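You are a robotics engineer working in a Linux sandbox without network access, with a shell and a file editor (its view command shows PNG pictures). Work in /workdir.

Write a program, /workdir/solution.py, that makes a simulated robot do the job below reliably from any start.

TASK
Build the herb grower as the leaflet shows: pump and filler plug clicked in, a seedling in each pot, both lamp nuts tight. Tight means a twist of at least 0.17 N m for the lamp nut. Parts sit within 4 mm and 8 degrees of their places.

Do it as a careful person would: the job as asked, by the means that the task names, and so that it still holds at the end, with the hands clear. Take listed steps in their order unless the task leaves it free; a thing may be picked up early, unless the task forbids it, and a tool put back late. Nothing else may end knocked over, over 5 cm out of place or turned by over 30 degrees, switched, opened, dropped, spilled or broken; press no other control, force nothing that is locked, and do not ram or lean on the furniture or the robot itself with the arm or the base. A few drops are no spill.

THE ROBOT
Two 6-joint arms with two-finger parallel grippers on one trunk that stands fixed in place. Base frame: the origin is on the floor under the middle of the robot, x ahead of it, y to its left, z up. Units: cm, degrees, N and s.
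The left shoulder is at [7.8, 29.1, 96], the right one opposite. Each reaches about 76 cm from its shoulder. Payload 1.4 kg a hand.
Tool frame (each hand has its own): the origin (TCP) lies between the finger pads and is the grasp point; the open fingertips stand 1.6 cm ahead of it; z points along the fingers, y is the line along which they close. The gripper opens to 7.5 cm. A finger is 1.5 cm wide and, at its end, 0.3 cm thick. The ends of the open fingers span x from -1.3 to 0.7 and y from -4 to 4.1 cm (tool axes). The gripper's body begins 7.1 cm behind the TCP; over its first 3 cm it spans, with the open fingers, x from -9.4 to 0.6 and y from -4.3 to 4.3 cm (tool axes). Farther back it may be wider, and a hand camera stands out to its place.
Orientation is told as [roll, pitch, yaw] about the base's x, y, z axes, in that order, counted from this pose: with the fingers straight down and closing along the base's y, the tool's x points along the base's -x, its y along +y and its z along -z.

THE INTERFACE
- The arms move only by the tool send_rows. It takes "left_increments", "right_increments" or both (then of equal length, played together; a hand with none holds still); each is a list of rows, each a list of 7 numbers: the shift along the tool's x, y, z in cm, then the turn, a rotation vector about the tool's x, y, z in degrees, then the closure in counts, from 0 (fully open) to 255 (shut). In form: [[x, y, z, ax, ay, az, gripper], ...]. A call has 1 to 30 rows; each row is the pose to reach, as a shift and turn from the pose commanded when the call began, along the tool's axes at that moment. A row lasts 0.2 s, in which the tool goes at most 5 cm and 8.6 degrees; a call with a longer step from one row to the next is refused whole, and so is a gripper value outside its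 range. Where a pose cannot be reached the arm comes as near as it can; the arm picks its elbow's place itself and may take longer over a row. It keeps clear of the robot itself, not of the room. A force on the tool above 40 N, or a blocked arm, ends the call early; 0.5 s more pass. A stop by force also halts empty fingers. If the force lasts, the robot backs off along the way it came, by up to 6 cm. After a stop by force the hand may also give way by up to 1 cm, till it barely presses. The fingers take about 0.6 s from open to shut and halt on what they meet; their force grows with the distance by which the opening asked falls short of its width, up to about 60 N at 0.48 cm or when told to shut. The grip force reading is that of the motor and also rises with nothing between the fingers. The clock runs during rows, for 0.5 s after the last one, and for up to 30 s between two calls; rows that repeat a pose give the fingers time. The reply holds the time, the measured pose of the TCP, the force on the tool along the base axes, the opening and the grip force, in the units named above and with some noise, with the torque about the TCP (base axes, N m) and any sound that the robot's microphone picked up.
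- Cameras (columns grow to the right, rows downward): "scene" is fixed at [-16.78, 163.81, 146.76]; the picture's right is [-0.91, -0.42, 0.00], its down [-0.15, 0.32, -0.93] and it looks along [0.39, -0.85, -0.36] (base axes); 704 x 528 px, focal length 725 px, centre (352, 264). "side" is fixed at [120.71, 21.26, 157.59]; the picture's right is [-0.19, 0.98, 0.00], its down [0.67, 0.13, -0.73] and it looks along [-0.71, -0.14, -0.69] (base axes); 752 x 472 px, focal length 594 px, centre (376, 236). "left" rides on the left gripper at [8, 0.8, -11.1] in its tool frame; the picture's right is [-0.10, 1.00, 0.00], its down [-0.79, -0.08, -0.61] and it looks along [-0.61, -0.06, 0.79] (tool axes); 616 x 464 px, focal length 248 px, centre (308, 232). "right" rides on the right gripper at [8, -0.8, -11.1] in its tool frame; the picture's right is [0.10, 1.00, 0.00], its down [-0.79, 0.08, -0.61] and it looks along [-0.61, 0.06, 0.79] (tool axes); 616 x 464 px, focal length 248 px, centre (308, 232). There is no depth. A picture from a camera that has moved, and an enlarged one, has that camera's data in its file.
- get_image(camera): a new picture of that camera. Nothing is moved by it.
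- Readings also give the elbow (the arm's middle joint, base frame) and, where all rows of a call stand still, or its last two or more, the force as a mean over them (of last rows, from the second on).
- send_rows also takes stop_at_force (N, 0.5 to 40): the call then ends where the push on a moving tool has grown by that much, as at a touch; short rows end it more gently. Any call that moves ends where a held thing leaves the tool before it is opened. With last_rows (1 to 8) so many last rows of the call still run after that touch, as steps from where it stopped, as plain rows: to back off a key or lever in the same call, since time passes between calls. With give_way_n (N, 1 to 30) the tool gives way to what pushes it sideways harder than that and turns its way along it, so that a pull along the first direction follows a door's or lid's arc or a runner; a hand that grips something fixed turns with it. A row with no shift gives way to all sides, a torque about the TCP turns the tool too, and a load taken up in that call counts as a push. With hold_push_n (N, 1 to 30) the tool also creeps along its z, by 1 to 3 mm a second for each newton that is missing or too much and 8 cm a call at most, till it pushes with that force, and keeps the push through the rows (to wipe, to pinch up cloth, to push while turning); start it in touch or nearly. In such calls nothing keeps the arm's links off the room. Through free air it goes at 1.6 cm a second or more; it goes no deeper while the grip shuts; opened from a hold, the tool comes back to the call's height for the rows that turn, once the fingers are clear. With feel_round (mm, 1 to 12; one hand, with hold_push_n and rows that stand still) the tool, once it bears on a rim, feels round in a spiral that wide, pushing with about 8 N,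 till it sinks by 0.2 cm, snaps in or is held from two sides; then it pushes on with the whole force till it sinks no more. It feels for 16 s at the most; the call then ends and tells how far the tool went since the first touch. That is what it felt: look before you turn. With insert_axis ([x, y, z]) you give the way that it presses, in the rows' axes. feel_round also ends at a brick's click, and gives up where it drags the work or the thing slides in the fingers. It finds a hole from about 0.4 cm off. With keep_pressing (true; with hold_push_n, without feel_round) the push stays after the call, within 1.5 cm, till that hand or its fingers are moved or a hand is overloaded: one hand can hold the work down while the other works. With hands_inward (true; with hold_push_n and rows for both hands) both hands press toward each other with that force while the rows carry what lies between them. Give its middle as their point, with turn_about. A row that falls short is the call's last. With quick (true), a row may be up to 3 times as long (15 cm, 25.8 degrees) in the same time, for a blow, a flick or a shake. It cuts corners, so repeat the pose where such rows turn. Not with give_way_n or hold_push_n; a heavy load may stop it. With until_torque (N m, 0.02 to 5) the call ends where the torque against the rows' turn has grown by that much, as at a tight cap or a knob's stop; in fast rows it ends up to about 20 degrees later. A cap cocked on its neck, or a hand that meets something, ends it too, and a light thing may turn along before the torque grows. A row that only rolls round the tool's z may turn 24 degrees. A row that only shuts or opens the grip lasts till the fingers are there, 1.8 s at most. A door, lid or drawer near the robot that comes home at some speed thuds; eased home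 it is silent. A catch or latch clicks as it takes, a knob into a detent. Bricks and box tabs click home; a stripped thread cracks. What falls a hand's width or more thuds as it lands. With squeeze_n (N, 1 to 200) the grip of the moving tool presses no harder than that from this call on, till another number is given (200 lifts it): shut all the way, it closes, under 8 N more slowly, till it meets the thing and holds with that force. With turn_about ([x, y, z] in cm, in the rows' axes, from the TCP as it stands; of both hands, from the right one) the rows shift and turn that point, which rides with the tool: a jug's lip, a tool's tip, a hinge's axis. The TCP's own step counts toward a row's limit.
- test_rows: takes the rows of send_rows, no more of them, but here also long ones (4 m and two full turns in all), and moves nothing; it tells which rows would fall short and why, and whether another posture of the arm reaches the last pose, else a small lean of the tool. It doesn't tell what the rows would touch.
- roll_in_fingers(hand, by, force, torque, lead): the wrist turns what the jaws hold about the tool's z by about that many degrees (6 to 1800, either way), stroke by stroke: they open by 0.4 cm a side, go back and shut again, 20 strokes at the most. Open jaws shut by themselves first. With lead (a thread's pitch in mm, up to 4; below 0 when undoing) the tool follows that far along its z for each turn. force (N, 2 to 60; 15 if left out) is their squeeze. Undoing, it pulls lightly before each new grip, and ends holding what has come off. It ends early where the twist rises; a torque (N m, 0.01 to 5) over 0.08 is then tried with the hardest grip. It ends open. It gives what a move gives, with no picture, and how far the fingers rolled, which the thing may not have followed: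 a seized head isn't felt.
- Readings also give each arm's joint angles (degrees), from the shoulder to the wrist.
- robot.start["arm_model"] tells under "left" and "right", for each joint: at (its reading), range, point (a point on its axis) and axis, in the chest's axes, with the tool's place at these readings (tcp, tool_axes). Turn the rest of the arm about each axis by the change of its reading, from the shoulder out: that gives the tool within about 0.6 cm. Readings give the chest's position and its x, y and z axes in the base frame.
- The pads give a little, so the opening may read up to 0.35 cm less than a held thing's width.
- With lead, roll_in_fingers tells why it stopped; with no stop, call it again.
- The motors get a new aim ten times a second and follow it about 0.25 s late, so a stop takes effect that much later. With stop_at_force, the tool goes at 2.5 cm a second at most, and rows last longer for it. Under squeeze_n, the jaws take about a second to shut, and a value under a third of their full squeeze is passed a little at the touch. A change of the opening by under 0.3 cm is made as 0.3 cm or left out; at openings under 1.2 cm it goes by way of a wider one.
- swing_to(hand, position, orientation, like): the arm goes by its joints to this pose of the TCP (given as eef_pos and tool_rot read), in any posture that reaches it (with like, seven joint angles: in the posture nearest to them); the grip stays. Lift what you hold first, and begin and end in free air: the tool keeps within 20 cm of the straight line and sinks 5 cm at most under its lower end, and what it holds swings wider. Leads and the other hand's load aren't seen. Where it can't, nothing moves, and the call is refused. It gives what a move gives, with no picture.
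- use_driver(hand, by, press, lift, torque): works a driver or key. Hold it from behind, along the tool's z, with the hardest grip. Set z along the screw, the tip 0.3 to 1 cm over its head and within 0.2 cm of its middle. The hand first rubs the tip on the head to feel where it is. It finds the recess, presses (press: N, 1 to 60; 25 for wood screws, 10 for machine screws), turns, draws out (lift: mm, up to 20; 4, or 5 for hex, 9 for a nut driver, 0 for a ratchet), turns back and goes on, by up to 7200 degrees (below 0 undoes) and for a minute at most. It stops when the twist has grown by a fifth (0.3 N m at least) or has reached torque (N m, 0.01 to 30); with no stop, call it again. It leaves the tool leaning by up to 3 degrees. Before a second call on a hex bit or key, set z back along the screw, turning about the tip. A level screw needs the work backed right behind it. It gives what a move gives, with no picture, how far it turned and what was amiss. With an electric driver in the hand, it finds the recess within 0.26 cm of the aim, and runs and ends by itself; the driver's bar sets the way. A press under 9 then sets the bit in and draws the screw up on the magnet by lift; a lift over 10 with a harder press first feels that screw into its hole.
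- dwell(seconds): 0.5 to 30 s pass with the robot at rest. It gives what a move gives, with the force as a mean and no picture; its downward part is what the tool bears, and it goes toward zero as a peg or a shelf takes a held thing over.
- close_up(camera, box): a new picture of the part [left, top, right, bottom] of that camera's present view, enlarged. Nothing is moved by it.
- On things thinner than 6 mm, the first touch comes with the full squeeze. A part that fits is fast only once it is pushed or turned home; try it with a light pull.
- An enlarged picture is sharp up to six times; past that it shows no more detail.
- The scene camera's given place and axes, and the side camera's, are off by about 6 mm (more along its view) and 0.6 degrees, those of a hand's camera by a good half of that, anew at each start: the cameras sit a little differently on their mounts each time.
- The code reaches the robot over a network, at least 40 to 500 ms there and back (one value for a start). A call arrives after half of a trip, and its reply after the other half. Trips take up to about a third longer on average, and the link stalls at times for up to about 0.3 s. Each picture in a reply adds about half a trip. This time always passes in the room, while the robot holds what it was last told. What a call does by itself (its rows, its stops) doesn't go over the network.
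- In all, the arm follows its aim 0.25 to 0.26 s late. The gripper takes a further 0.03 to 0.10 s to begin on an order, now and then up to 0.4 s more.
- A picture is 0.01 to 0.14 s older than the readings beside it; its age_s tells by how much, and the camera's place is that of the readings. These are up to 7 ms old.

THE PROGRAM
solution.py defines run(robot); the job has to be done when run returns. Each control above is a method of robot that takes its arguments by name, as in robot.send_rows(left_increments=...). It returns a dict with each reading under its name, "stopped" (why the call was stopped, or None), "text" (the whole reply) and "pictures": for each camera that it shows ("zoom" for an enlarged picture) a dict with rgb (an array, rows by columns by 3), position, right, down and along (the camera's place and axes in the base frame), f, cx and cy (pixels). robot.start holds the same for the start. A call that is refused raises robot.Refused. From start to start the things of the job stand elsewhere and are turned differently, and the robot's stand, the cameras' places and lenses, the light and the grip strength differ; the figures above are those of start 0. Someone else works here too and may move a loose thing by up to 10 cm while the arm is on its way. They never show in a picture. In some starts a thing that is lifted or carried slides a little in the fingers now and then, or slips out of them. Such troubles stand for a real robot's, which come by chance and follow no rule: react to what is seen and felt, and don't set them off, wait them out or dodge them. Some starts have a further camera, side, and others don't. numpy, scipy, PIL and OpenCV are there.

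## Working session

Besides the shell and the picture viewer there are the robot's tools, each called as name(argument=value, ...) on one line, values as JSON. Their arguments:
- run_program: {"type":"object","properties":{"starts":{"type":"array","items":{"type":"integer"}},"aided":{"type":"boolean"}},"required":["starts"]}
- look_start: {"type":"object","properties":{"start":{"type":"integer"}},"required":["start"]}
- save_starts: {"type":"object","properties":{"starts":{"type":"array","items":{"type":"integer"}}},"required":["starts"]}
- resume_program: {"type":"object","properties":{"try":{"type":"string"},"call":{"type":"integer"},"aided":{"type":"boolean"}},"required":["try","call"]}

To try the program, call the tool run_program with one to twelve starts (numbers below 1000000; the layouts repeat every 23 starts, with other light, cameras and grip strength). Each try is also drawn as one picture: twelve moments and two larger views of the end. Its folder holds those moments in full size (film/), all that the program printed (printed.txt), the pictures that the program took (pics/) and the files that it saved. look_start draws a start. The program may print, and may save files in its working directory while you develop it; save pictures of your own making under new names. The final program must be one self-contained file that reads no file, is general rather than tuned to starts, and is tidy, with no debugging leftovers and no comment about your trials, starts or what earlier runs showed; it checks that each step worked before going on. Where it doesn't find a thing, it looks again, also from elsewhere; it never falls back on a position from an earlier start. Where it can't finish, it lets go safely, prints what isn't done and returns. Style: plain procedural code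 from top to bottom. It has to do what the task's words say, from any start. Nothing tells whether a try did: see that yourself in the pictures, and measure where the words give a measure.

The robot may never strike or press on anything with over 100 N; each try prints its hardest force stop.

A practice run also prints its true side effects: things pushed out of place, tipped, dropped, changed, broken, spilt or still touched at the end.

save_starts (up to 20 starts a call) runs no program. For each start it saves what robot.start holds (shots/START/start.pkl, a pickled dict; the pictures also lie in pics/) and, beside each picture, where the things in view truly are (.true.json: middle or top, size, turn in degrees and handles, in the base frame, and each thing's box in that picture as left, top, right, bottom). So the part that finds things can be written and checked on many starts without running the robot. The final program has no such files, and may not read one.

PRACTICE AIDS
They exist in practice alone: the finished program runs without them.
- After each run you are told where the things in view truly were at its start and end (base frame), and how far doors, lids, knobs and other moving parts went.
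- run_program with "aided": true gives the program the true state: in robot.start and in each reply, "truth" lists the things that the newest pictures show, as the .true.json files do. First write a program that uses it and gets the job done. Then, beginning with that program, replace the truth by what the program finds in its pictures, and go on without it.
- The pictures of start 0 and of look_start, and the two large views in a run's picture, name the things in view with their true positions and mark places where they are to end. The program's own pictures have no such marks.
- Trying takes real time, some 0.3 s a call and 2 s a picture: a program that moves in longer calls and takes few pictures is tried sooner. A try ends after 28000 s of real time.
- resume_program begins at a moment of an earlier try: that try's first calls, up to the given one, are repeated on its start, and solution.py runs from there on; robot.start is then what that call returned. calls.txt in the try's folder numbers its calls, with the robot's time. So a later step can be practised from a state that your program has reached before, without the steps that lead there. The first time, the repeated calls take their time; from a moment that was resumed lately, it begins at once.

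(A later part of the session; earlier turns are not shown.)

```bash
cd /workdir && wc -l src/*.py dev/*.py && cat src/kin.py src/geo.py src/hand.py
```

```text
   157 src/arms.py
   130 src/calib.py
   131 src/find.py
   104 src/fit.py
   125 src/geo.py
   134 src/ground.py
    44 src/hand.py
    27 src/job.py
   139 src/kin.py
    32 src/parts.py
   248 src/plan.py
    87 src/see.py
    19 src/survey.py
    13 dev/barreach.py
    52 dev/design.py
    25 dev/dims.py
    31 dev/dims2.py
    12 dev/e1.py
    22 dev/e2.py
    22 dev/e3.py
    28 dev/e4.py
    22 dev/e5.py
    57 dev/expbase.py
    23 dev/fitj.py
    13 dev/free.py
    35 dev/gt.py
    93 dev/lib.py
    14 dev/mont.py
    43 dev/pba.py
    43 dev/pba2.py
    54 dev/pba3.py
     5 dev/s1.py
    12 dev/s2.py
     8 dev/s3.py
    81 dev/sfm.py
    27 dev/shapes0.py
    12 dev/survey.py
     5 dev/t1.py
    21 dev/t10.py
    24 dev/t11.py
    14 dev/t12.py
    29 dev/t13.py
    12 dev/t14.py
    16 dev/t15.py
    16 dev/t16.py
    35 dev/t17.py
     8 dev/t2.py
    12 dev/t3.py
    28 dev/t4.py
    13 dev/t5.py
    18 dev/t6.py
    11 dev/t7.py
     7 dev/t8.py
    13 dev/t9.py
    26 dev/tcal.py
    13 dev/track.py
    14 dev/truths.py
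    31 dev/tsweep.py
    34 dev/wrap.py
  2524 total
import itertools
import math
import cv2
import numpy as np
from scipy import ndimage, sparse
from scipy.linalg import block_diag
from scipy.sparse.csgraph import connected_components
from scipy.spatial import ConvexHull, KDTree
from scipy.spatial.transform import Rotation

# ---------------------------------------------------------------- poses

UP = np.array([0.0, 0.0, 1.0])


def unit(v):
    v = np.asarray(v, float)
    return v / (np.linalg.norm(v, axis=-1, keepdims=True) + 1e-12)


def turn(vector):
    """Rotation matrix of a rotation vector in degrees."""
    return cv2.Rodrigues(np.radians(np.asarray(vector, float)))[0]


def turn_of(R):
    """Rotation vector, in degrees, of a rotation matrix."""
    return Rotation.from_matrix(R[:3, :3]).as_rotvec(degrees=True)


def pose(p=(0, 0, 0), R=None):
    T = np.eye(4)
    T[:3, 3] = p
    if R is not None:
        T[:3, :3] = R
    return T


def inv(T):
    return pose(-T[:3, :3].T @ T[:3, 3], T[:3, :3].T)


def apply(T, points):
    return np.asarray(points, float) @ T[:3, :3].T + T[:3, 3]


def shifted(T, by):
    return pose(T[:3, 3] + np.asarray(by, float), T[:3, :3])


def about(point, vector):
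    """The motion that turns by a rotation vector about a point."""
    R = turn(vector)
    return pose(point - R @ point, R)


def between(A, B, s):
    return pose(A[:3, 3] * (1 - s) + B[:3, 3] * s, A[:3, :3] @ turn(s * turn_of(A[:3, :3].T @ B[:3, :3])))


def gap(A, B):
    """Distance and angle from one pose to another."""
    cosine = (np.sum(A[:3, :3] * B[:3, :3]) - 1) / 2
    return float(np.linalg.norm(A[:3, 3] - B[:3, 3])), math.degrees(math.acos(max(-1.0, min(1.0, cosine))))


def angle(a, b):
    return math.degrees(math.acos(max(-1.0, min(1.0, float(unit(a) @ unit(b))))))


# ---------------------------------------------------------------- the arms

HANDS = ("left", "right")
SIDE = {"left": 1.0, "right": -1.0}
ARM_BASE = {"left": np.array([6.0, 30.0, 96.0]), "right": np.array([6.0, -30.0, 96.0])}
SHOULDER_OUT, UPPER_ARM, FOREARM, ELBOW_ZERO, WRIST, HAND, CRANK = 2.0, 26.4, 25.224, 13.76, 7.4, 16.63, 4.4
JOINT_LOW = np.array([-140.0, -88.0, 18.0, -88.0, -88.0, -118.0])
JOINT_HIGH = np.array([140.0, 118.0, 175.0, 88.0, 88.0, 118.0])
FINGERS_DOWN = np.diag([-1.0, 1.0, -1.0])


def tool_turn(heading, tilt=0.0, lean=0.0):
    """Fingers down, then leant about the heading, tilted toward it, with the camera on the side away from it."""
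    return turn([0, 0, heading]) @ turn([lean, 0, 0]) @ turn([0, -tilt, 0]) @ FINGERS_DOWN


def joints_read(hand, reply):
    q = reply[hand + "_joint angles"]
    s = SIDE[hand]
    return np.array([-s * q[0], q[1], q[3], q[4], s * (q[5] - 90), s * q[6]])


def pose_read(hand, reply):
    R = Rotation.from_euler("xyz", reply[hand + "_tool_rot"], degrees=True).as_matrix() @ FINGERS_DOWN
    return pose(reply[hand + "_eef_pos"], R)


def chain(hand, q):
    """The tool's pose, and a point on each joint's axis with that axis."""
    a = np.radians(q)
    out = np.array([math.cos(a[0]), math.sin(a[0]), 0.0])
    across = np.array([-out[1], out[0], 0.0])
    slopes = (a[1], a[1] + a[2] - math.radians(ELBOW_ZERO), a[1] + a[2] + a[3])
    upper, fore, link = [out * math.sin(s) + UP * math.cos(s) for s in slopes]
    shoulder = ARM_BASE[hand] + SHOULDER_OUT * out
    elbow = shoulder + UPPER_ARM * upper
    wrist = elbow + FOREARM * fore
    knuckle = wrist + WRIST * link
    ahead = -out * math.cos(slopes[2]) + UP * math.sin(slopes[2])
    z = link * math.cos(a[4]) + across * math.sin(a[4])
    side = across * math.cos(a[4]) - link * math.sin(a[4])
    x = -ahead * math.cos(a[5]) - side * math.sin(a[5])
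    y = side * math.cos(a[5]) - ahead * math.sin(a[5])
    T = pose(knuckle + HAND * z + CRANK * x, np.array([x, y, z]).T)
    return T, np.array([ARM_BASE[hand], shoulder, elbow, wrist, knuckle, knuckle]), np.array([UP, across, across, across, ahead, -z])


def joints_for(hand, T):
    """Joint angles that give a tool pose, or each of many. They are not numbers where it is out of reach."""
    x, z = T[..., :3, 0].T, T[..., :3, 2].T
    k = (T[..., :3, 3] - ARM_BASE[hand]).T - HAND * z - CRANK * x
    azimuth = np.arctan2(k[1], k[0])
    c, s = np.cos(azimuth), np.sin(azimuth)
    slope = np.arctan2(z[0] * c + z[1] * s, z[2]) % (2 * math.pi)
    swing = np.arcsin((z[1] * c - z[0] * s) * 0.999999)
    r, h = np.hypot(k[0], k[1]) - SHOULDER_OUT - WRIST * np.sin(slope), k[2] - WRIST * np.cos(slope)
    cosine = (r * r + h * h - UPPER_ARM ** 2 - FOREARM ** 2) / (2 * UPPER_ARM * FOREARM)
    bend = np.arccos(np.where(np.abs(cosine) < 1, cosine, np.nan))
    lift = np.arctan2(r, h) - np.arctan2(FOREARM * np.sin(bend), UPPER_ARM + FOREARM * np.cos(bend))
    x_out, x_across = x[0] * c + x[1] * s, x[1] * c - x[0] * s
    x_ahead = -x_out * np.cos(slope) + x[2] * np.sin(slope)
    x_side = x_across * np.cos(swing) - (x_out * np.sin(slope) + x[2] * np.cos(slope)) * np.sin(swing)
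    elbow = bend + math.radians(ELBOW_ZERO)
    return np.degrees([azimuth, lift, elbow, slope - lift - elbow, swing, np.arctan2(-x_side, -x_ahead)]).T


def leeway(q):
    """How far each joint is from the nearer end of its range."""
    return np.nan_to_num(np.minimum(q - JOINT_LOW, JOINT_HIGH - q), nan=-99)


# ---------------------------------------------------------------- shapes made of convex solids

BLACK, BROWN, GREEN, BLUE, WHITE, METAL, WOOD, OTHER = range(8)


def solid(points, colour=OTHER, holes=(), outlined=True):
    """The convex hull of points, less its holes: bounding planes, and edges with the normals on both sides."""
    points = np.asarray(points, float)
    hull = ConvexHull(points)
    edges = []
    for i, others in enumerate(hull.neighbors):
        for corner, j in enumerate(others):
            if i < j and hull.equations[i, :3] @ hull.equations[j, :3] < 0.99999:
                a, b = points[np.delete(hull.simplices[i], corner)]
                edges.append([a, b, hull.equations[i, :3], hull.equations[j, :3]])
    planes = np.unique(np.round(hull.equations, 6) + 0.0, axis=0)
    frame = np.array(edges)
    for hole in holes:
        for a, b, _, _ in hole["edges"]:
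            depth = planes[:, :3] @ ((a + b) / 2) + planes[:, 3]
            if depth.max() > -1e-3:
                edges.append([a, b, planes[depth.argmax(), :3], np.zeros(3)])
    middle = (points.min(0) + points.max(0)) / 2
    return dict(points=points, normals=planes[:, :3], offsets=planes[:, 3], frame=frame, colour=colour, holes=holes,
                edges=np.array(edges)[:len(edges) * outlined], middle=middle,
                radius=np.linalg.norm(points - middle, axis=1).max())


def block(half_x, half_y, low, high, x=0.0, y=0.0, bevel=0.0):
    return [(x + i * (half_x - u), y + j * (half_y - bevel + u), z)
            for i in (-1, 1) for j in (-1, 1) for u in {0.0, bevel} for z in (low, high)]


def lathe(*rings, x=0.0):
    """Points on rings, each given as (radius, height), round an upright axis."""
    around = np.arange(20) * math.pi / 10
    return [(x + 1.008 * r * math.cos(a), 1.008 * r * math.sin(a), z) for r, z in rings for a in around]


def along_edges(a, b, spacing):
    """Evenly spread points on the segments from a to b, and the segment that each lies on."""
    ends = np.cumsum(np.linalg.norm(b - a, axis=1) / spacing)
    starts = np.r_[0, ends[:-1]]
    marks = np.arange(0.5, ends[-1])
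    which = np.searchsorted(ends, marks)
    share = (marks - starts[which]) / (ends - starts)[which]
    return a[which] + (b - a)[which] * share[:, None], which


def shape(*solids):
    """Solids joined into one, with a skin of points along their edges."""
    points, frame, edges = [np.vstack([s[name] for s in solids]) for name in ("points", "frame", "edges")]
    middle = (points.min(0) + points.max(0)) / 2
    radius = np.linalg.norm(points - middle, axis=1).max()
    spacing = 0.35 + radius / 20
    skin = np.vstack([points, along_edges(frame[:, 0], frame[:, 1], spacing)[0]])
    skin = skin[np.unique(np.round(1.5 * skin / spacing), axis=0, return_index=True)[1]]
    return dict(solids=solids, points=points, edges=edges, skin=skin, middle=middle, radius=radius)


def middle_of(body):
    return apply(body["T"], body["shape"]["middle"])


def ray_span(part, origin, rays, grow=0.0):
    """Where rays enter and leave a convex solid."""
    slope = rays @ part["normals"].T
    slope[slope == 0] = 1e-9
    t = (grow - part["normals"] @ origin - part["offsets"]) / slope
    return np.where(slope < 0, t, -np.inf).max(1), np.where(slope > 0, t, np.inf).min(1)


def rays_near(part, origin, rays):
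    to = part["middle"] - origin
    room = to @ to - part["radius"] ** 2
    return np.arange(len(rays)) if room < 0 else np.flatnonzero(rays @ to > math.sqrt(room))


def cast(origin, rays, bodies):
    """For unit rays from one point: the distance to the first body met, that body's index and its colour there."""
    depth, who, colour = np.full(len(rays), 1e4), np.full(len(rays), -1), np.full(len(rays), OTHER)
    for index, body in enumerate(bodies):
        R = body["T"][:3, :3]
        eye, local = (origin - body["T"][:3, 3]) @ R, rays @ R
        near = rays_near(body["shape"], eye, local)
        for part in body["shape"]["solids"] if len(near) else ():
            k = near[rays_near(part, eye, local[near])]
            if not len(k):
                continue
            enter, leave = ray_span(part, eye, local[k])
            for hole in part["holes"]:
                first, last = ray_span(hole, eye, local[k], 0.002)
                enter = np.where((first <= enter) & (enter < last), last, enter)
            hit = (enter < leave) & (enter > 0) & (enter < depth[k])
            depth[k[hit]], who[k[hit]], colour[k[hit]] = enter[hit], index, part["colour"]
    return depth, who, colour


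def clearances(points, bodies, most=3.0):
    """Each point's distance to the nearest body, negative inside one, told up to `most`."""
    room = np.full(len(points), float(most))
    middle = (points.min(0) + points.max(0)) / 2
    spread = np.linalg.norm(points.max(0) - middle)
    for body in bodies:
        if math.dist(middle_of(body), middle) > spread + body["shape"]["radius"] + most:
            continue
        local = (points - body["T"][:3, 3]) @ body["T"][:3, :3]
        for part in body["shape"]["solids"]:
            k = np.flatnonzero(((local - part["middle"]) ** 2).sum(1) < (part["radius"] + most) ** 2)
            if len(k):
                outside = (local[k] @ part["normals"].T + part["offsets"]).max(1)
                for hole in part["holes"]:
                    outside = np.maximum(outside, -(local[k] @ hole["walls"][:, :3].T + hole["walls"][:, 3]).max(1))
                room[k] = np.minimum(room[k], outside)
    return room


def hollow(points, floor=False):
    """An upright hole, open at the top and, unless it has a floor, at the bottom."""
    hole = solid(points)
    planes = np.c_[hole["normals"], hole["offsets"]]
    hole["walls"] = planes[(planes[:, 2] < 0.9) & ((planes[:, 2] > -0.9) | floor)]
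    return hole


# ---------------------------------------------------------------- the shape of an arm

def finger(side):
    """One finger, from cross-sections given as (z, x from, x to, thickness); its pad lies in y = 0."""
    def through(*sections):
        return solid([(x, side * y, z) for z, x0, x1, thick in sections for x in (x0, x1) for y in (0, thick)], BLACK)
    return shape(through((1.55, -0.7, 0.4, 0.25), (0.8, -1.25, 0.7, 0.35), (-1.3, -2.65, 0.75, 0.65)),
                 through((-1.3, -2.65, 0.75, 0.65), (-5.1, -5.8, 0.9, 2.2)),
                 through((-4.0, -5.0, 0.8, 1.7), (-5.2, -9.9, 0.9, 2.2), (-7.0, -9.9, 0.9, 2.2)))


def palm(side):
    lens = pose([8.0, 0.76 * side, -11.1], turn([0, 0, 5.6 * side]) @ turn([0, -37.7, 0]))
    return shape(solid(block(5.15, 4.3, -8.3, -6.3, x=-4.3), BLACK),
                 solid(block(1.2, 1.6, -10.5, -8.3, x=-8.3), BLACK),
                 solid(block(3.0, 3.0, -19.8, -8.3, x=-4.4, bevel=1.75), BLACK),
                 solid(block(4.7, 0.6, -12.6, -11.5, x=3.3, y=0.5 * side), BLACK),
                 solid(apply(lens, block(1.2, 1.2, -2.7, -0.2)), BLACK))


FINGERS = {side: finger(side) for side in (-1, 1)}
PALMS = {hand: palm(SIDE[hand]) for hand in HANDS}
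PALM_CORNERS = [(x, y, -6.3) for x in (-9.45, 0.85) for y in (-4.3, 4.3)] + [(9.1, 0, -10.6), (10.6, 0, -12.5)]
WRIST_SHAPE = shape(solid(block(3.3, 3.6, -3.3, 4.4), BLACK), solid(block(3.5, 3.0, 3.0, 10.5, x=-6.8), BLACK))
FOREARM_SHAPE = shape(solid(block(3.5, 3.3, -4.0, 2.0, x=-2.5) + block(3.0, 3.3, 23.0, 25.0), WHITE))
UPPER_ARM_SHAPE = shape(solid(block(3.8, 4.2, -4.0, 30.0), WHITE))
TRUNK = shape(solid(block(12, 42, 78, 86, x=4), BLACK), solid(block(8, 8, 0, 78, x=2), BLACK))


def hand_bodies(hand, T, width):
    return [dict(kind="hand", shape=PALMS[hand], T=T)] + \
           [dict(kind="hand", shape=FINGERS[side], T=T @ pose([0, side * width / 2, 0])) for side in (-1, 1)]


def arm_bodies(hand, q, width):
    T, places, axes = chain(hand, q)
    bodies = hand_bodies(hand, T, width)
    for i, link in enumerate((UPPER_ARM_SHAPE, FOREARM_SHAPE, WRIST_SHAPE)):
        z = unit(places[i + 2] - places[i + 1])
        x = np.array([axes[1, 1] * z[2], -axes[1, 0] * z[2], axes[1, 0] * z[1] - axes[1, 1] * z[0]])
        bodies.append(dict(kind="arm", shape=link, T=pose(places[i + 1], np.array([x, axes[1], z]).T)))
    return bodies
```

```bash
cd /workdir && cat src/parts.py src/arms.py
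```

```text
# ---------------------------------------------------------------- the kit

SOCKETS = (-15.2, 15.2)
POT_HOLES = (-10.6, -5.2, 5.2, 10.6)

SHAPES = dict(
    tank=shape(solid(block(13.87, 4.96, 0, 6.0, bevel=0.25), WHITE, [hollow(block(13.62, 4.72, 0.4, 6.0), True)]),
               *[solid(block(1.24, 1.24, 0, 5.55, x=x), WHITE, [hollow(block(0.76, 0.76, 2.0, 5.55, x=x), True)])
                 for x in SOCKETS],
               solid(lathe((1.77, 0.4), (1.77, 1.2)), GREEN, [hollow(lathe((1.45, 0.4), (1.45, 1.2)))])),
    deck=shape(solid(block(13.9, 5.0, 0.7, 1.03), GREEN, [hollow(lathe((1.94, 0.7), (1.94, 1.03), x=x)) for x in POT_HOLES]),
               solid(block(13.4, 4.5, 0, 0.7), GREEN, [hollow(block(13.2, 4.3, 0, 0.7))]),
               solid(lathe((1.49, 1.03), (1.49, 3.07)), GREEN, [hollow(lathe((1.0, 1.03), (1.0, 3.07)))])),
    bar=shape(solid(block(16.8, 1.9, 0, 1.28), WHITE, [hollow(lathe((0.41, 0), (0.41, 1.28), x=x)) for x in SOCKETS]),
              solid(block(10.95, 0.78, 1.28, 1.55), GREEN)),
    post=shape(solid(block(0.69, 0.69, 0, 14.95), METAL), solid(lathe((0.29, 14.95), (0.29, 17.15)), METAL)),
    pot=shape(solid(lathe((1.35, 0), (1.83, 3.18)), BLACK, [hollow(lathe((1.2, 0.3), (1.65, 3.18)), True)]),
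              solid(lathe((2.29, 3.18), (2.29, 4.28)), BLACK, [hollow(lathe((1.7, 3.18), (1.7, 4.28)))])),
    pump=shape(solid(lathe((1.39, 0), (1.39, 2.4)), BLACK), solid(lathe((1.22, 2.4), (1.22, 3.95)), BLACK),
               solid(lathe((0.38, 3.95), (0.38, 4.47)), BLUE)),
    seedling=shape(solid(lathe((0.95, 0), (1.47, 2.8), (1.49, 4.8)), BROWN), solid(block(0.1, 0.1, 4.8, 6.7), GREEN, (), False)),
    plug=shape(solid(lathe((0.88, 0), (0.88, 0.6)), BLUE), solid(lathe((1.45, 0.6), (1.45, 1.8)), BLUE)),
    nut=shape(solid(lathe((1.18, 0), (1.18, 1.2)), GREEN, [hollow(lathe((0.32, 0), (0.32, 1.2)))])))

COUNTS = dict(tank=1, deck=1, bar=1, post=2, pot=4, pump=1, seedling=4, plug=1, nut=2)

# The tilts at which each part can rest, and the height over the table at which it is looked for.
RESTS = dict(tank=(0,), deck=(0,), bar=(0,), post=(90,), pot=(0, 75, 180), pump=(0, 92), seedling=(0, 80),
             plug=(0, 45, 90, 180), nut=(0, 90))
HEIGHTS = dict(tank=6.3, deck=1.9, bar=2.0, post=2.4, pot=2.8, pump=1.9, seedling=2.0, plug=1.6, nut=1.2)


# ---------------------------------------------------------------- where an arm truly is

JOB = {}
ARMS = {}

# An arm's faults: joint zeros, sag per N m, backlash, the slack of joint 5, the trim and the camera's seat.
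# The trim is a shift and turn of the whole arm, made by the joints, that takes out most of what the zeros do to the tool.
ZEROS, SAG, LASH, SLACK, TRIM, SEAT = (slice(a, b) for a, b in ((0, 6), (6, 12), (12, 18), (18, 19), (19, 25), (25, 31)))
USUAL_FAULTS = np.r_[[0] * 6, 0, 0.044, 0.04, 0.34, 0.33, 0.3, -0.1, [-0.045] * 5, 0.15, 0.08, 0, -0.18, 0, -0.72, [0] * 7]
FAULT_DOUBT = np.r_[1, 0.7, 0.7, [3.5] * 3, [0.008] * 3, [0.08] * 3, [0.03] * 6, 0.05, [0.12] * 3, [0.15] * 3, [0.3] * 6]
TRIM_PER_ZERO = np.array([[0, 0, 0.46, 0.41, 0, 0], [0, 0, 0, 0, -0.142, 0.079], [0, 0, 0.18, -0.081, 0, 0],
                          [0, 0, 0, 0, 0, 0], [0, -0.88, -0.33, 0, 0, 0], [-1, 0, 0, 0, -0.246, 0]])
MOST_TRIM = 8.6


def begin(robot):
    JOB.clear()
    JOB.update(robot=robot, scene=[dict(kind="trunk", shape=TRUNK, T=pose())], lenses={})
    for camera, picture in robot.start["pictures"].items():
        JOB["lenses"][camera] = dict(lens_of(picture), T=camera_read(picture), gain=np.ones(3))
    for hand in HANDS:
        read = pose_read(hand, robot.start)
        ARMS[hand] = dict(command=read, way=np.zeros(6), counts=0, load=None, faults=USUAL_FAULTS.copy(),
                          mount=inv(read) @ camera_read(robot.start["pictures"][hand]))
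    note(robot.start)


def lens_of(picture):
    return dict(f=picture["f"], centre=np.array([picture["cx"], picture["cy"]]) - 0.5, size=np.array(picture["rgb"].shape[1::-1]))


def camera_read(picture):
    axes = np.array([picture["right"], picture["down"], picture["along"]]).T
    return pose(picture["position"], Rotation.from_matrix(axes).as_matrix())


def joint_errors(hand, q, way):
    """How far the joints are from their readings, and how that changes with each of the arm's faults."""
    T, places, axes = chain(hand, q)
    centres = np.array([places[1], (places[1] + places[2]) / 2, (places[2] + places[3]) / 2,
                        places[4] + 5 * axes[4], places[4], apply(T, [-4.2, 0, -9])])
    borne = np.triu(np.tile([0, 1.5, 1.0, 0.45, 0.4, 0.7], (6, 1))) * 0.0981
    levers = borne @ centres - borne.sum(1)[:, None] * places
    torques = axes[:, 1] * levers[:, 0] - axes[:, 0] * levers[:, 1]
    trimming = np.linalg.inv(np.c_[np.radians(np.cross(axes, ARM_BASE[hand] - places)), axes].T)
    trim = trimming @ ARMS[hand]["faults"][TRIM]
    worst = np.abs(trim).argmax()
    effects = np.c_[np.eye(6), np.diag(torques), np.diag(way), np.eye(6)[4] * np.tanh(torques / 0.1),
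                    trimming * MOST_TRIM / max(MOST_TRIM, abs(trim[worst])), np.zeros((6, 6))]
    errors = effects @ ARMS[hand]["faults"]
    if abs(trim[worst]) > MOST_TRIM:
        effects[:, TRIM] -= np.outer(trim / trim[worst], effects[worst, TRIM])
    return errors, effects


def readings_for(hand, true, way=np.zeros(6)):
    q = true
    for _ in range(4):
        q = np.maximum(true - joint_errors(hand, q, way)[0], JOINT_LOW - 1)
    return q


def seat_of(hand):
    seat = ARMS[hand]["faults"][SEAT]
    return pose(seat[:3], turn(seat[3:]))


def note(reply):
    """Take a reply's readings, and work out where the arms and their loads truly are."""
    JOB["reply"] = reply
    for hand, arm in ARMS.items():
        q = joints_read(hand, reply)
        true = q + joint_errors(hand, q, arm["way"])[0]
        arm.update(q=q, true=true, read=pose_read(hand, reply), width=reply[hand + "_grip_width"],
                   force=np.array(reply.get(hand + "_mean force", reply[hand + "_ft_force"])),
                   moment=np.array(reply[hand + "_moment"]))
        arm["mend"] = chain(hand, true)[0] @ inv(chain(hand, q)[0])
        arm["T"] = arm["mend"] @ arm["read"]
        if arm["load"]:
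            arm["load"]["T"] = arm["T"] @ arm["grasp"]


def ask(control, **arguments):
    reply = getattr(JOB["robot"], control)(**arguments)
    note(reply)
    return reply


def reach(hand, T, margin=3.0):
    """True joint angles for a true tool pose, or None where they or their readings would be out of range."""
    q = joints_for(hand, T)
    least = leeway(q).min()
    if margin < least < margin + MOST_TRIM:
        least = leeway(q - joint_errors(hand, q, np.zeros(6))[0]).min()
    return q if least > margin else None


def robot_bodies(hand):
    return arm_bodies(hand, ARMS[hand]["true"], ARMS[hand]["width"])


# ---------------------------------------------------------------- moving an arm

def counts_for(width):
    return int(np.clip(round((7.5 - width) * 34.3), 0, 255))


def commands_for(hand, path):
    """The poses to command for a path of true joint angles."""
    arm = ARMS[hand]
    commands = []
    for before, q in zip([arm["true"]] + path, path):
        arm["way"] = np.clip(arm["way"] + (q - before) / 0.4, -1, 1)
        commands.append(chain(hand, readings_for(hand, q, arm["way"]))[0])
    return commands


def in_steps(start, poses, length=4.8, degrees=8.4):
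    """The poses, with more between them wherever a step would be longer than allowed."""
    steps = []
    for A, B in zip([start] + poses, poses):
        count = max(1, math.ceil(max(np.divide(gap(A, B), (length, degrees)))))
        steps += [between(A, B, (i + 1) / count) for i in range(count)]
    return steps


def send(commands, **options):
    """Play commanded poses for one hand or both. Gives the reason for a stop, or None."""
    commands = {hand: in_steps(ARMS[hand]["command"], poses) for hand, poses in commands.items()}
    count = max(map(len, commands.values()))
    for first in range(0, count, 30):
        rows = {}
        for hand, poses in commands.items():
            arm = ARMS[hand]
            batch = [poses[min(i, len(poses) - 1)] for i in range(first, min(first + 30, count))]
            steps = [inv(arm["command"]) @ T for T in batch]
            rows[hand + "_increments"] = [[*D[:3, 3].tolist(), *turn_of(D).tolist(), arm["counts"]] for D in steps]
            arm["command"] = batch[-1]
        stopped = ask("send_rows", **rows, **options)["stopped"]
        if stopped:
            for hand in commands:
                ARMS[hand]["command"] = ARMS[hand]["read"]
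            return stopped
    return None


def follow(hand, path, **options):
    return send({hand: commands_for(hand, path)}, **options)


def by_joints(hand, a, b, length=3.5, degrees=7.0):
    """A path that turns all joints evenly from one set of angles to another."""
    poses = [chain(hand, a + (b - a) * s)[0] for s in np.linspace(0, 1, 5)]
    count = max(1, math.ceil(4 * np.max([np.divide(gap(A, B), (length, degrees)) for A, B in zip(poses, poses[1:])])))
    return [a + (b - a) * (i + 1) / count for i in range(count)]
```

```bash
cd /workdir && cat src/plan.py src/job.py
```

```text
# ---------------------------------------------------------------- keeping clear of things

class Trouble(Exception):
    """A step that didn't go as it should."""


def world_of(bodies, other_arm):
    return dict(bodies=bodies, skin=np.vstack([apply(body["T"], body["shape"]["skin"]) for body in bodies]), other=other_arm)


def world_for(hand, *but):
    """What an arm has to keep clear of: the scene and the other arm, less its own load and some bodies."""
    bodies = [body for body in JOB["scene"] if all(body is not other for other in (ARMS[hand]["load"], *but))]
    return world_of(bodies, robot_bodies(other_of(hand)))


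def other_of(hand):
    return HANDS[hand == "left"]


def room_of(movers, world, most=2.5):
    """The least distance from some bodies to a world, told up to `most`."""
    points = np.vstack([apply(body["T"], body["shape"]["skin"]) for body in movers])
    near = world["skin"][np.all((world["skin"] > points.min(0) - most) & (world["skin"] < points.max(0) + most), axis=1)]
    least = clearances(points, world["bodies"], most).min()
    return min(least, clearances(near, movers, most).min()) if len(near) and least > 0 else least


def room_at(hand, q, width, world, carried=None, most=2.5):
    """How clear of a world an arm is, with a body and its place in the tool's frame if it carries one.

    The fingers, whose shape and place are known best, may come 0.4 cm nearer than the rest."""
    arm = arm_bodies(hand, q, width)
    load = [dict(carried[0], T=arm[0]["T"] @ carried[1])] if carried else []
    least = most
    for movers, grace in ((arm[:1] + load, 0), (arm[1:3], 0.4), (arm[5:], -0.5), (arm[4:5], -0.5)):
        least = min(least, room_of(movers, world, least - grace) + grace)
        if least < 0.4:
            return least
    points = np.vstack([apply(body["T"], body["shape"]["skin"][::3]) for body in arm + load])
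    return clearances(points, world["other"], least + 5).min() - 5


def raised(q, by):
    return np.clip(q + [0, -by, 0, 0.7 * by, 0, 0], np.minimum(q, JOINT_LOW + 8), np.maximum(q, JOINT_HIGH - 8))


def route(hand, goal):
    """A clear path of joint angles from where an arm is to a goal, or None."""
    arm, world = ARMS[hand], world_for(hand)
    carried = arm["load"] and (arm["load"], arm["grasp"])
    ends = [arm["true"], goal]
    places = [chain(hand, q)[0][:3, 3] for q in ends]
    rooms = [room_at(hand, q, arm["width"], world, carried) for q in ends]
    chance = np.random.default_rng(1)
    detours = [[]] + [[raised(ends[0], a), raised(goal, b)] for a, b in sorted(itertools.product((0, 6, 14, 26), repeat=2), key=sum)[1:]]
    for spread in np.linspace(0.2, 1, 60):
        detours.append([np.clip(raised(q, 25 * spread) + chance.normal(0, 15 * spread, 6), JOINT_LOW + 12, JOINT_HIGH - 12) for q in ends])

    def clear(q):
        place = chain(hand, q)[0][:3, 3]
        needed = min(2.0, *(0.7 * room - 0.1 + 0.2 * math.dist(place, end) for room, end in zip(rooms, places)))
        return room_at(hand, q, arm["width"], world, carried) > needed
    for detour in detours:
        legs = [(a, b) for a, b in zip([ends[0]] + detour, detour + [goal]) if np.any(a != b)]
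        if all(map(clear, chance.permutation([q for a, b in legs for q in by_joints(hand, a, b, 1.5, 5)]))):
            return [q for a, b in legs for q in by_joints(hand, a, b)] + [goal]
    return None


def line(hand, A, B, length=1.0, degrees=6.0):
    """Joint angles along the straight way from one tool pose to another, or None where it leaves the arm's reach."""
    path = [reach(hand, T, 1.0) for T in in_steps(A, [B], length, degrees)]
    return None if any(q is None for q in path) else path


def strain(q):
    """A cost for joints that are near the ends of their ranges, endless beyond them."""
    spare = leeway(q)
    return np.where(spare.min(-1) > 3, (ramp(spare, np.array([10, 10, 30, 15, 15, 15]), 0) ** 2).sum(-1) * 4, np.inf)


def viewpoints(hand, point, distance, toward):
    """Joint angles from which a hand's camera has a free view of a point, from as near a direction as may be."""
    arm, world = ARMS[hand], world_for(hand)
    turns = np.array([tool_turn(*angles) for angles in
                      itertools.product(range(-180, 180, 15), range(-40, 61, 10), (-30, -15, 0, 15, 30))])
    poses = np.tile(np.eye(4), (len(turns), 1, 1))
    sight = turns @ unit([-0.3, 0, 1])
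    poses[:, :3, :3], poses[:, :3, 3] = turns, point - distance * sight - turns @ arm["mount"][:3, 3]
    q = joints_for(hand, poses)
    cost = strain(q) + 8 * sight @ unit(toward) + np.abs(np.nan_to_num(q) - arm["true"]).max(1) / 150
    for i in np.argsort(cost)[:min(150, np.isfinite(cost).sum())]:
        free = cast(point - distance * sight[i], sight[i:i + 1], world["bodies"] + world["other"])[0][0] > distance - 3.5
        if free and reach(hand, poses[i]) is not None and \
                room_at(hand, q[i], arm["width"], world, arm["load"] and (arm["load"], arm["grasp"])) > 2:
            yield q[i]


def go(hand, goal):
    path = route(hand, goal)
    if path is None:
        raise Trouble("no clear way for the %s arm" % hand)
    stopped = follow(hand, path)
    if stopped:
        raise Trouble(stopped)


def park(hand):
    """Take an arm up and to its own side."""
    if abs(ARMS[hand]["true"] - parked(hand)).max() > 5:
        go(hand, parked(hand))


def parked(hand):
    return np.array([35 * SIDE[hand], -15, 100, 60, 0, 0])


def nearer_hand(point):
    return HANDS[int(point[1] < 0)]


def aim(hand, point, distance, toward=UP):
    """Bring a hand's camera to where it sees a point. Tells whether that could be done."""
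    for q in itertools.islice(viewpoints(hand, point, distance, toward), 3):
        path = route(hand, q)
        if path:
            return not follow(hand, path)
    return False


# ---------------------------------------------------------------- choosing grasps and the way to a seat

# For each part: its width where it is gripped, the squeeze, the turn about its axis that changes nothing, the depth to
# which it goes into its seat, and the grips: place along its length, height of the fingertips on it and a cost.
WIDTHS = dict(pump=2.78, deck=2.98, plug=2.9, pot=4.58, seedling=2.98, post=1.38, bar=3.8, nut=2.36)
SQUEEZES = dict(pump=200, deck=200, plug=200, pot=10, seedling=5, post=200, bar=200, nut=200)
SYMMETRY = dict(pump=15, deck=180, plug=15, pot=15, seedling=15, post=90, bar=180, nut=15)
DEPTHS = dict(pump=0.8, deck=0.7, plug=0.6, pot=3.2, seedling=4.0, post=3.55, bar=2.2, nut=0.9)
GRIPS = dict(pump=((0, 1.15, 0),), deck=((0, 1.3, 0),), plug=((0, 0.8, 0),), pot=((0, 3.1, 0),), seedling=((0, 3.5, 0),),
             post=((0, 12.5, 0), (0, 10, 0), (0, 7, 1), (0, 3.5, 2)), nut=((0, 0.2, 0),),
             bar=tuple((x, 0.2, x * x / 12) for x in (0, -3, 3, -6, 6, -9, 9, -13, 13)))
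FALLS = dict(pot=0.3, seedling=0.7)
PAD = 0.9
TIP = np.array([(-0.7, 0, 0.65), (0.4, 0, 0.65), (0.7, 0, -0.1), (-1.25, 0, -0.1)])


def grasps_of(kind):
    """Tool poses in a part's frame that hold it, and their costs."""
    headings = range(0, 180, 15) if kind == "deck" else (0,)
    tilts = range(-120, 121, 5) if len(RESTS[kind]) > 1 or kind == "post" else range(-60, 61, 5)
    grasps = [(pose([x, 0, tips - (TIP @ R[2]).min()], R) @ pose([0, 0, -PAD]), cost + (tilt / 50) ** 2)
              for (x, tips, cost), heading, tilt in itertools.product(GRIPS[kind], headings, tilts)
              for R in [tool_turn(heading, tilt)]]
    return np.array([G for G, _ in grasps]), np.array([cost for _, cost in grasps])


def spins_of(kind):
    return np.array([pose(R=turn([0, 0, a])) for a in range(0, 360, SYMMETRY[kind])])


def over(hand, T, rise):
    """The tool pose from which to come down on a pose: straight above it, or drawn in where that is out of reach."""
    inward = unit((ARM_BASE[hand] - T[:3, 3]) * [1, 1, 0])
    poses = (shifted(T, rise * (UP + slant * inward)) for slant in (0, 0.15, 0.3))
    return next((above for above in poses if reach(hand, above) is not None), None)


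def crowding(hand, T, rise, width, world):
    """A cost for how near the hand comes to things on its way down to a pose; endless where it can't get there."""
    above = over(hand, T, rise)
    rooms = []
    for share in (0, 1, 0.15, 0.35, 0.55, 0.78):
        q = None if above is None else reach(hand, between(T, above, share), 2)
        rooms.append(0 if q is None else room_at(hand, q, width, world, most=1.3))
        if rooms[-1] < 0.5:
            return np.inf
    return 6 * (1.3 - min(rooms[1:])) + 2 * (1.3 - rooms[0])


def free_rests(body, count=150):
    """Poses in which a part could be put down for a while, well clear of all else and of the mat's edge."""
    kind, mat = body["kind"], of_kind("mat")[0]
    others = [other for other in JOB["scene"] if other is not body and other["kind"] not in ("table", "mat")]
    chance, rests = np.random.default_rng(len(JOB["scene"]) + int(JOB["reply"]["time"])), []
    tilts = [tilt for tilt in RESTS[kind] if tilt not in (45, 180)]
    for _ in range(60 * count):
        x, y, _ = apply(mat["T"], chance.uniform(-1, 1, 3) * [42, 16, 0])
        rest = resting(kind, x, y, JOB["mat"], chance.choice(tilts + tilts[-1:]), chance.uniform(0, 360))
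        points = apply(rest["T"], body["shape"]["skin"])
        if np.all(np.abs(apply(inv(mat["T"]), points)[:, :2]) < [41, 15]) and clearances(points, others, 1.6).min() > 1.5:
            rests.append(rest["T"])
            if len(rests) == count:
                break
    return rests


def plan_moves(body, seat, rests):
    """The cheapest way to get a part to its seat, by way of any of the rests, as (hand, tool pose, next rest) for the
    first move, with the cost of them all. The next rest is None if it goes straight there. Gives None if there is no way."""
    kind = body["kind"]
    grasps, costs = grasps_of(kind)
    stations = np.array([body["T"], shifted(seat, FALLS.get(kind, 0) * UP)] + rests)
    tools = stations[:, None, None] @ spins_of(kind) @ grasps[:, None]
    lowest = np.min([tools[..., 2, :] @ np.r_[corner, 1] for corner in PALM_CORNERS], axis=0)
    table = np.stack([strain(joints_for(hand, tools)) for hand in HANDS], 1)
    tools = np.broadcast_to(tools[:, None], (*table.shape, 4, 4))
    table += np.where(lowest > JOB["table"] + 0.5, costs[:, None], np.inf)[:, None]
    checked, best = np.zeros(table.shape, bool), table.min(3).reshape(len(stations), -1)
    worlds = {}
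    for _ in range(4000):
        totals, trail = np.r_[0, np.full(len(stations) - 1, np.inf)], []
        for _ in range(4):
            holding = totals[:, None] + best
            arriving = holding.min(0) + best + 12
            totals = arriving.min(1)
            trail.append((totals[1], holding.argmin(0), arriving.argmin(1)))
        moves = int(np.argmin([total for total, _, _ in trail]))
        if np.isinf(trail[moves][0]):
            return None
        used, station = [], 1
        for _, sources, holds in trail[moves::-1]:
            used += [(station, holds[station]), (sources[holds[station]], holds[station])]
            station = used[-1][0]
        entries = [(n, *divmod(hold, len(grasps))) for n, hold in used]
        entries = [(*entry, table[entry].argmin()) for entry in entries]
        doubtful = sorted(entry for entry in entries if not checked[entry])
        if not doubtful:
            print('   plan',kind,round(trail[moves][0],1),checked.sum(),*['\n      %s %s %s tilt %d th %d c%.1f %s'%(HANDS[e[1]][0],e[0],stations[e[0]][:3,3],angle(stations[e[0]][:3,2],UP),np.degrees(np.arctan2(-grasps[e[2]][2,0],-grasps[e[2]][2,2])),table[e],joints_for(HANDS[e[1]],tools[e]).round()) for e in entries[::-1]])  # DEV
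            return HANDS[entries[-1][1]], tools[entries[-1]], stations[entries[-2][0]] if moves else None, trail[moves][0]
        n, h, k, _ = entry = doubtful[0]
        if (n, h) not in worlds:
            worlds[n, h] = world_with(HANDS[h], body, stations[n])
        table[entry] += crowding(HANDS[h], tools[entry], rise_of(kind, n == 1), WIDTHS[kind] + (0.8 if n == 1 else 1.5), worlds[n, h])
        checked[entry], best[n, h * len(grasps) + k] = True, table[n, h, k].min()
    return None


def rise_of(kind, seated):
    return (6.5 if kind == "pump" else DEPTHS[kind] + 2) if seated else 5


def world_with(hand, body, T):
    """The world as it would be with a part elsewhere and the other arm parked."""
    bodies = [dict(other, T=T) if other is body else other for other in JOB["scene"]]
    return world_of(bodies, arm_bodies(other_of(hand), parked(other_of(hand)), 7.5))


# ---------------------------------------------------------------- getting to know the table

def find_ground(views):
    points = calibrate(views)
    note(JOB["reply"])
    table = find_table(views, points)
    JOB["scene"] = of_kind("trunk") + [table, find_board(points, table)]
    learn_gains(views, JOB["wood"], WOOD_RGB, 35)
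    JOB["scene"] += find_fittings(views)


def get_to_know():
    """Learn the arms' faults and find everything, by a look round and then closer looks all over the mat."""
    views = survey()
    find_ground(views)
    mat = shifted(of_kind("mat")[0]["T"], JOB["mat"] * UP)
    JOB["scene"].append(dict(kind="unknown", shape=shape(solid(block(60, 25, 0, 7))), T=mat))
    for spot in apply(mat, [(x, 8 * (-1) ** i - 3, 5) for i, x in enumerate(np.linspace(-46, 46, 14))]):
        hand = nearer_hand(spot)
        park(other_of(hand))
        if aim(hand, spot, 23):
            views.append(take(hand))
    find_ground(views)
    find_parts(views)
    return views
```

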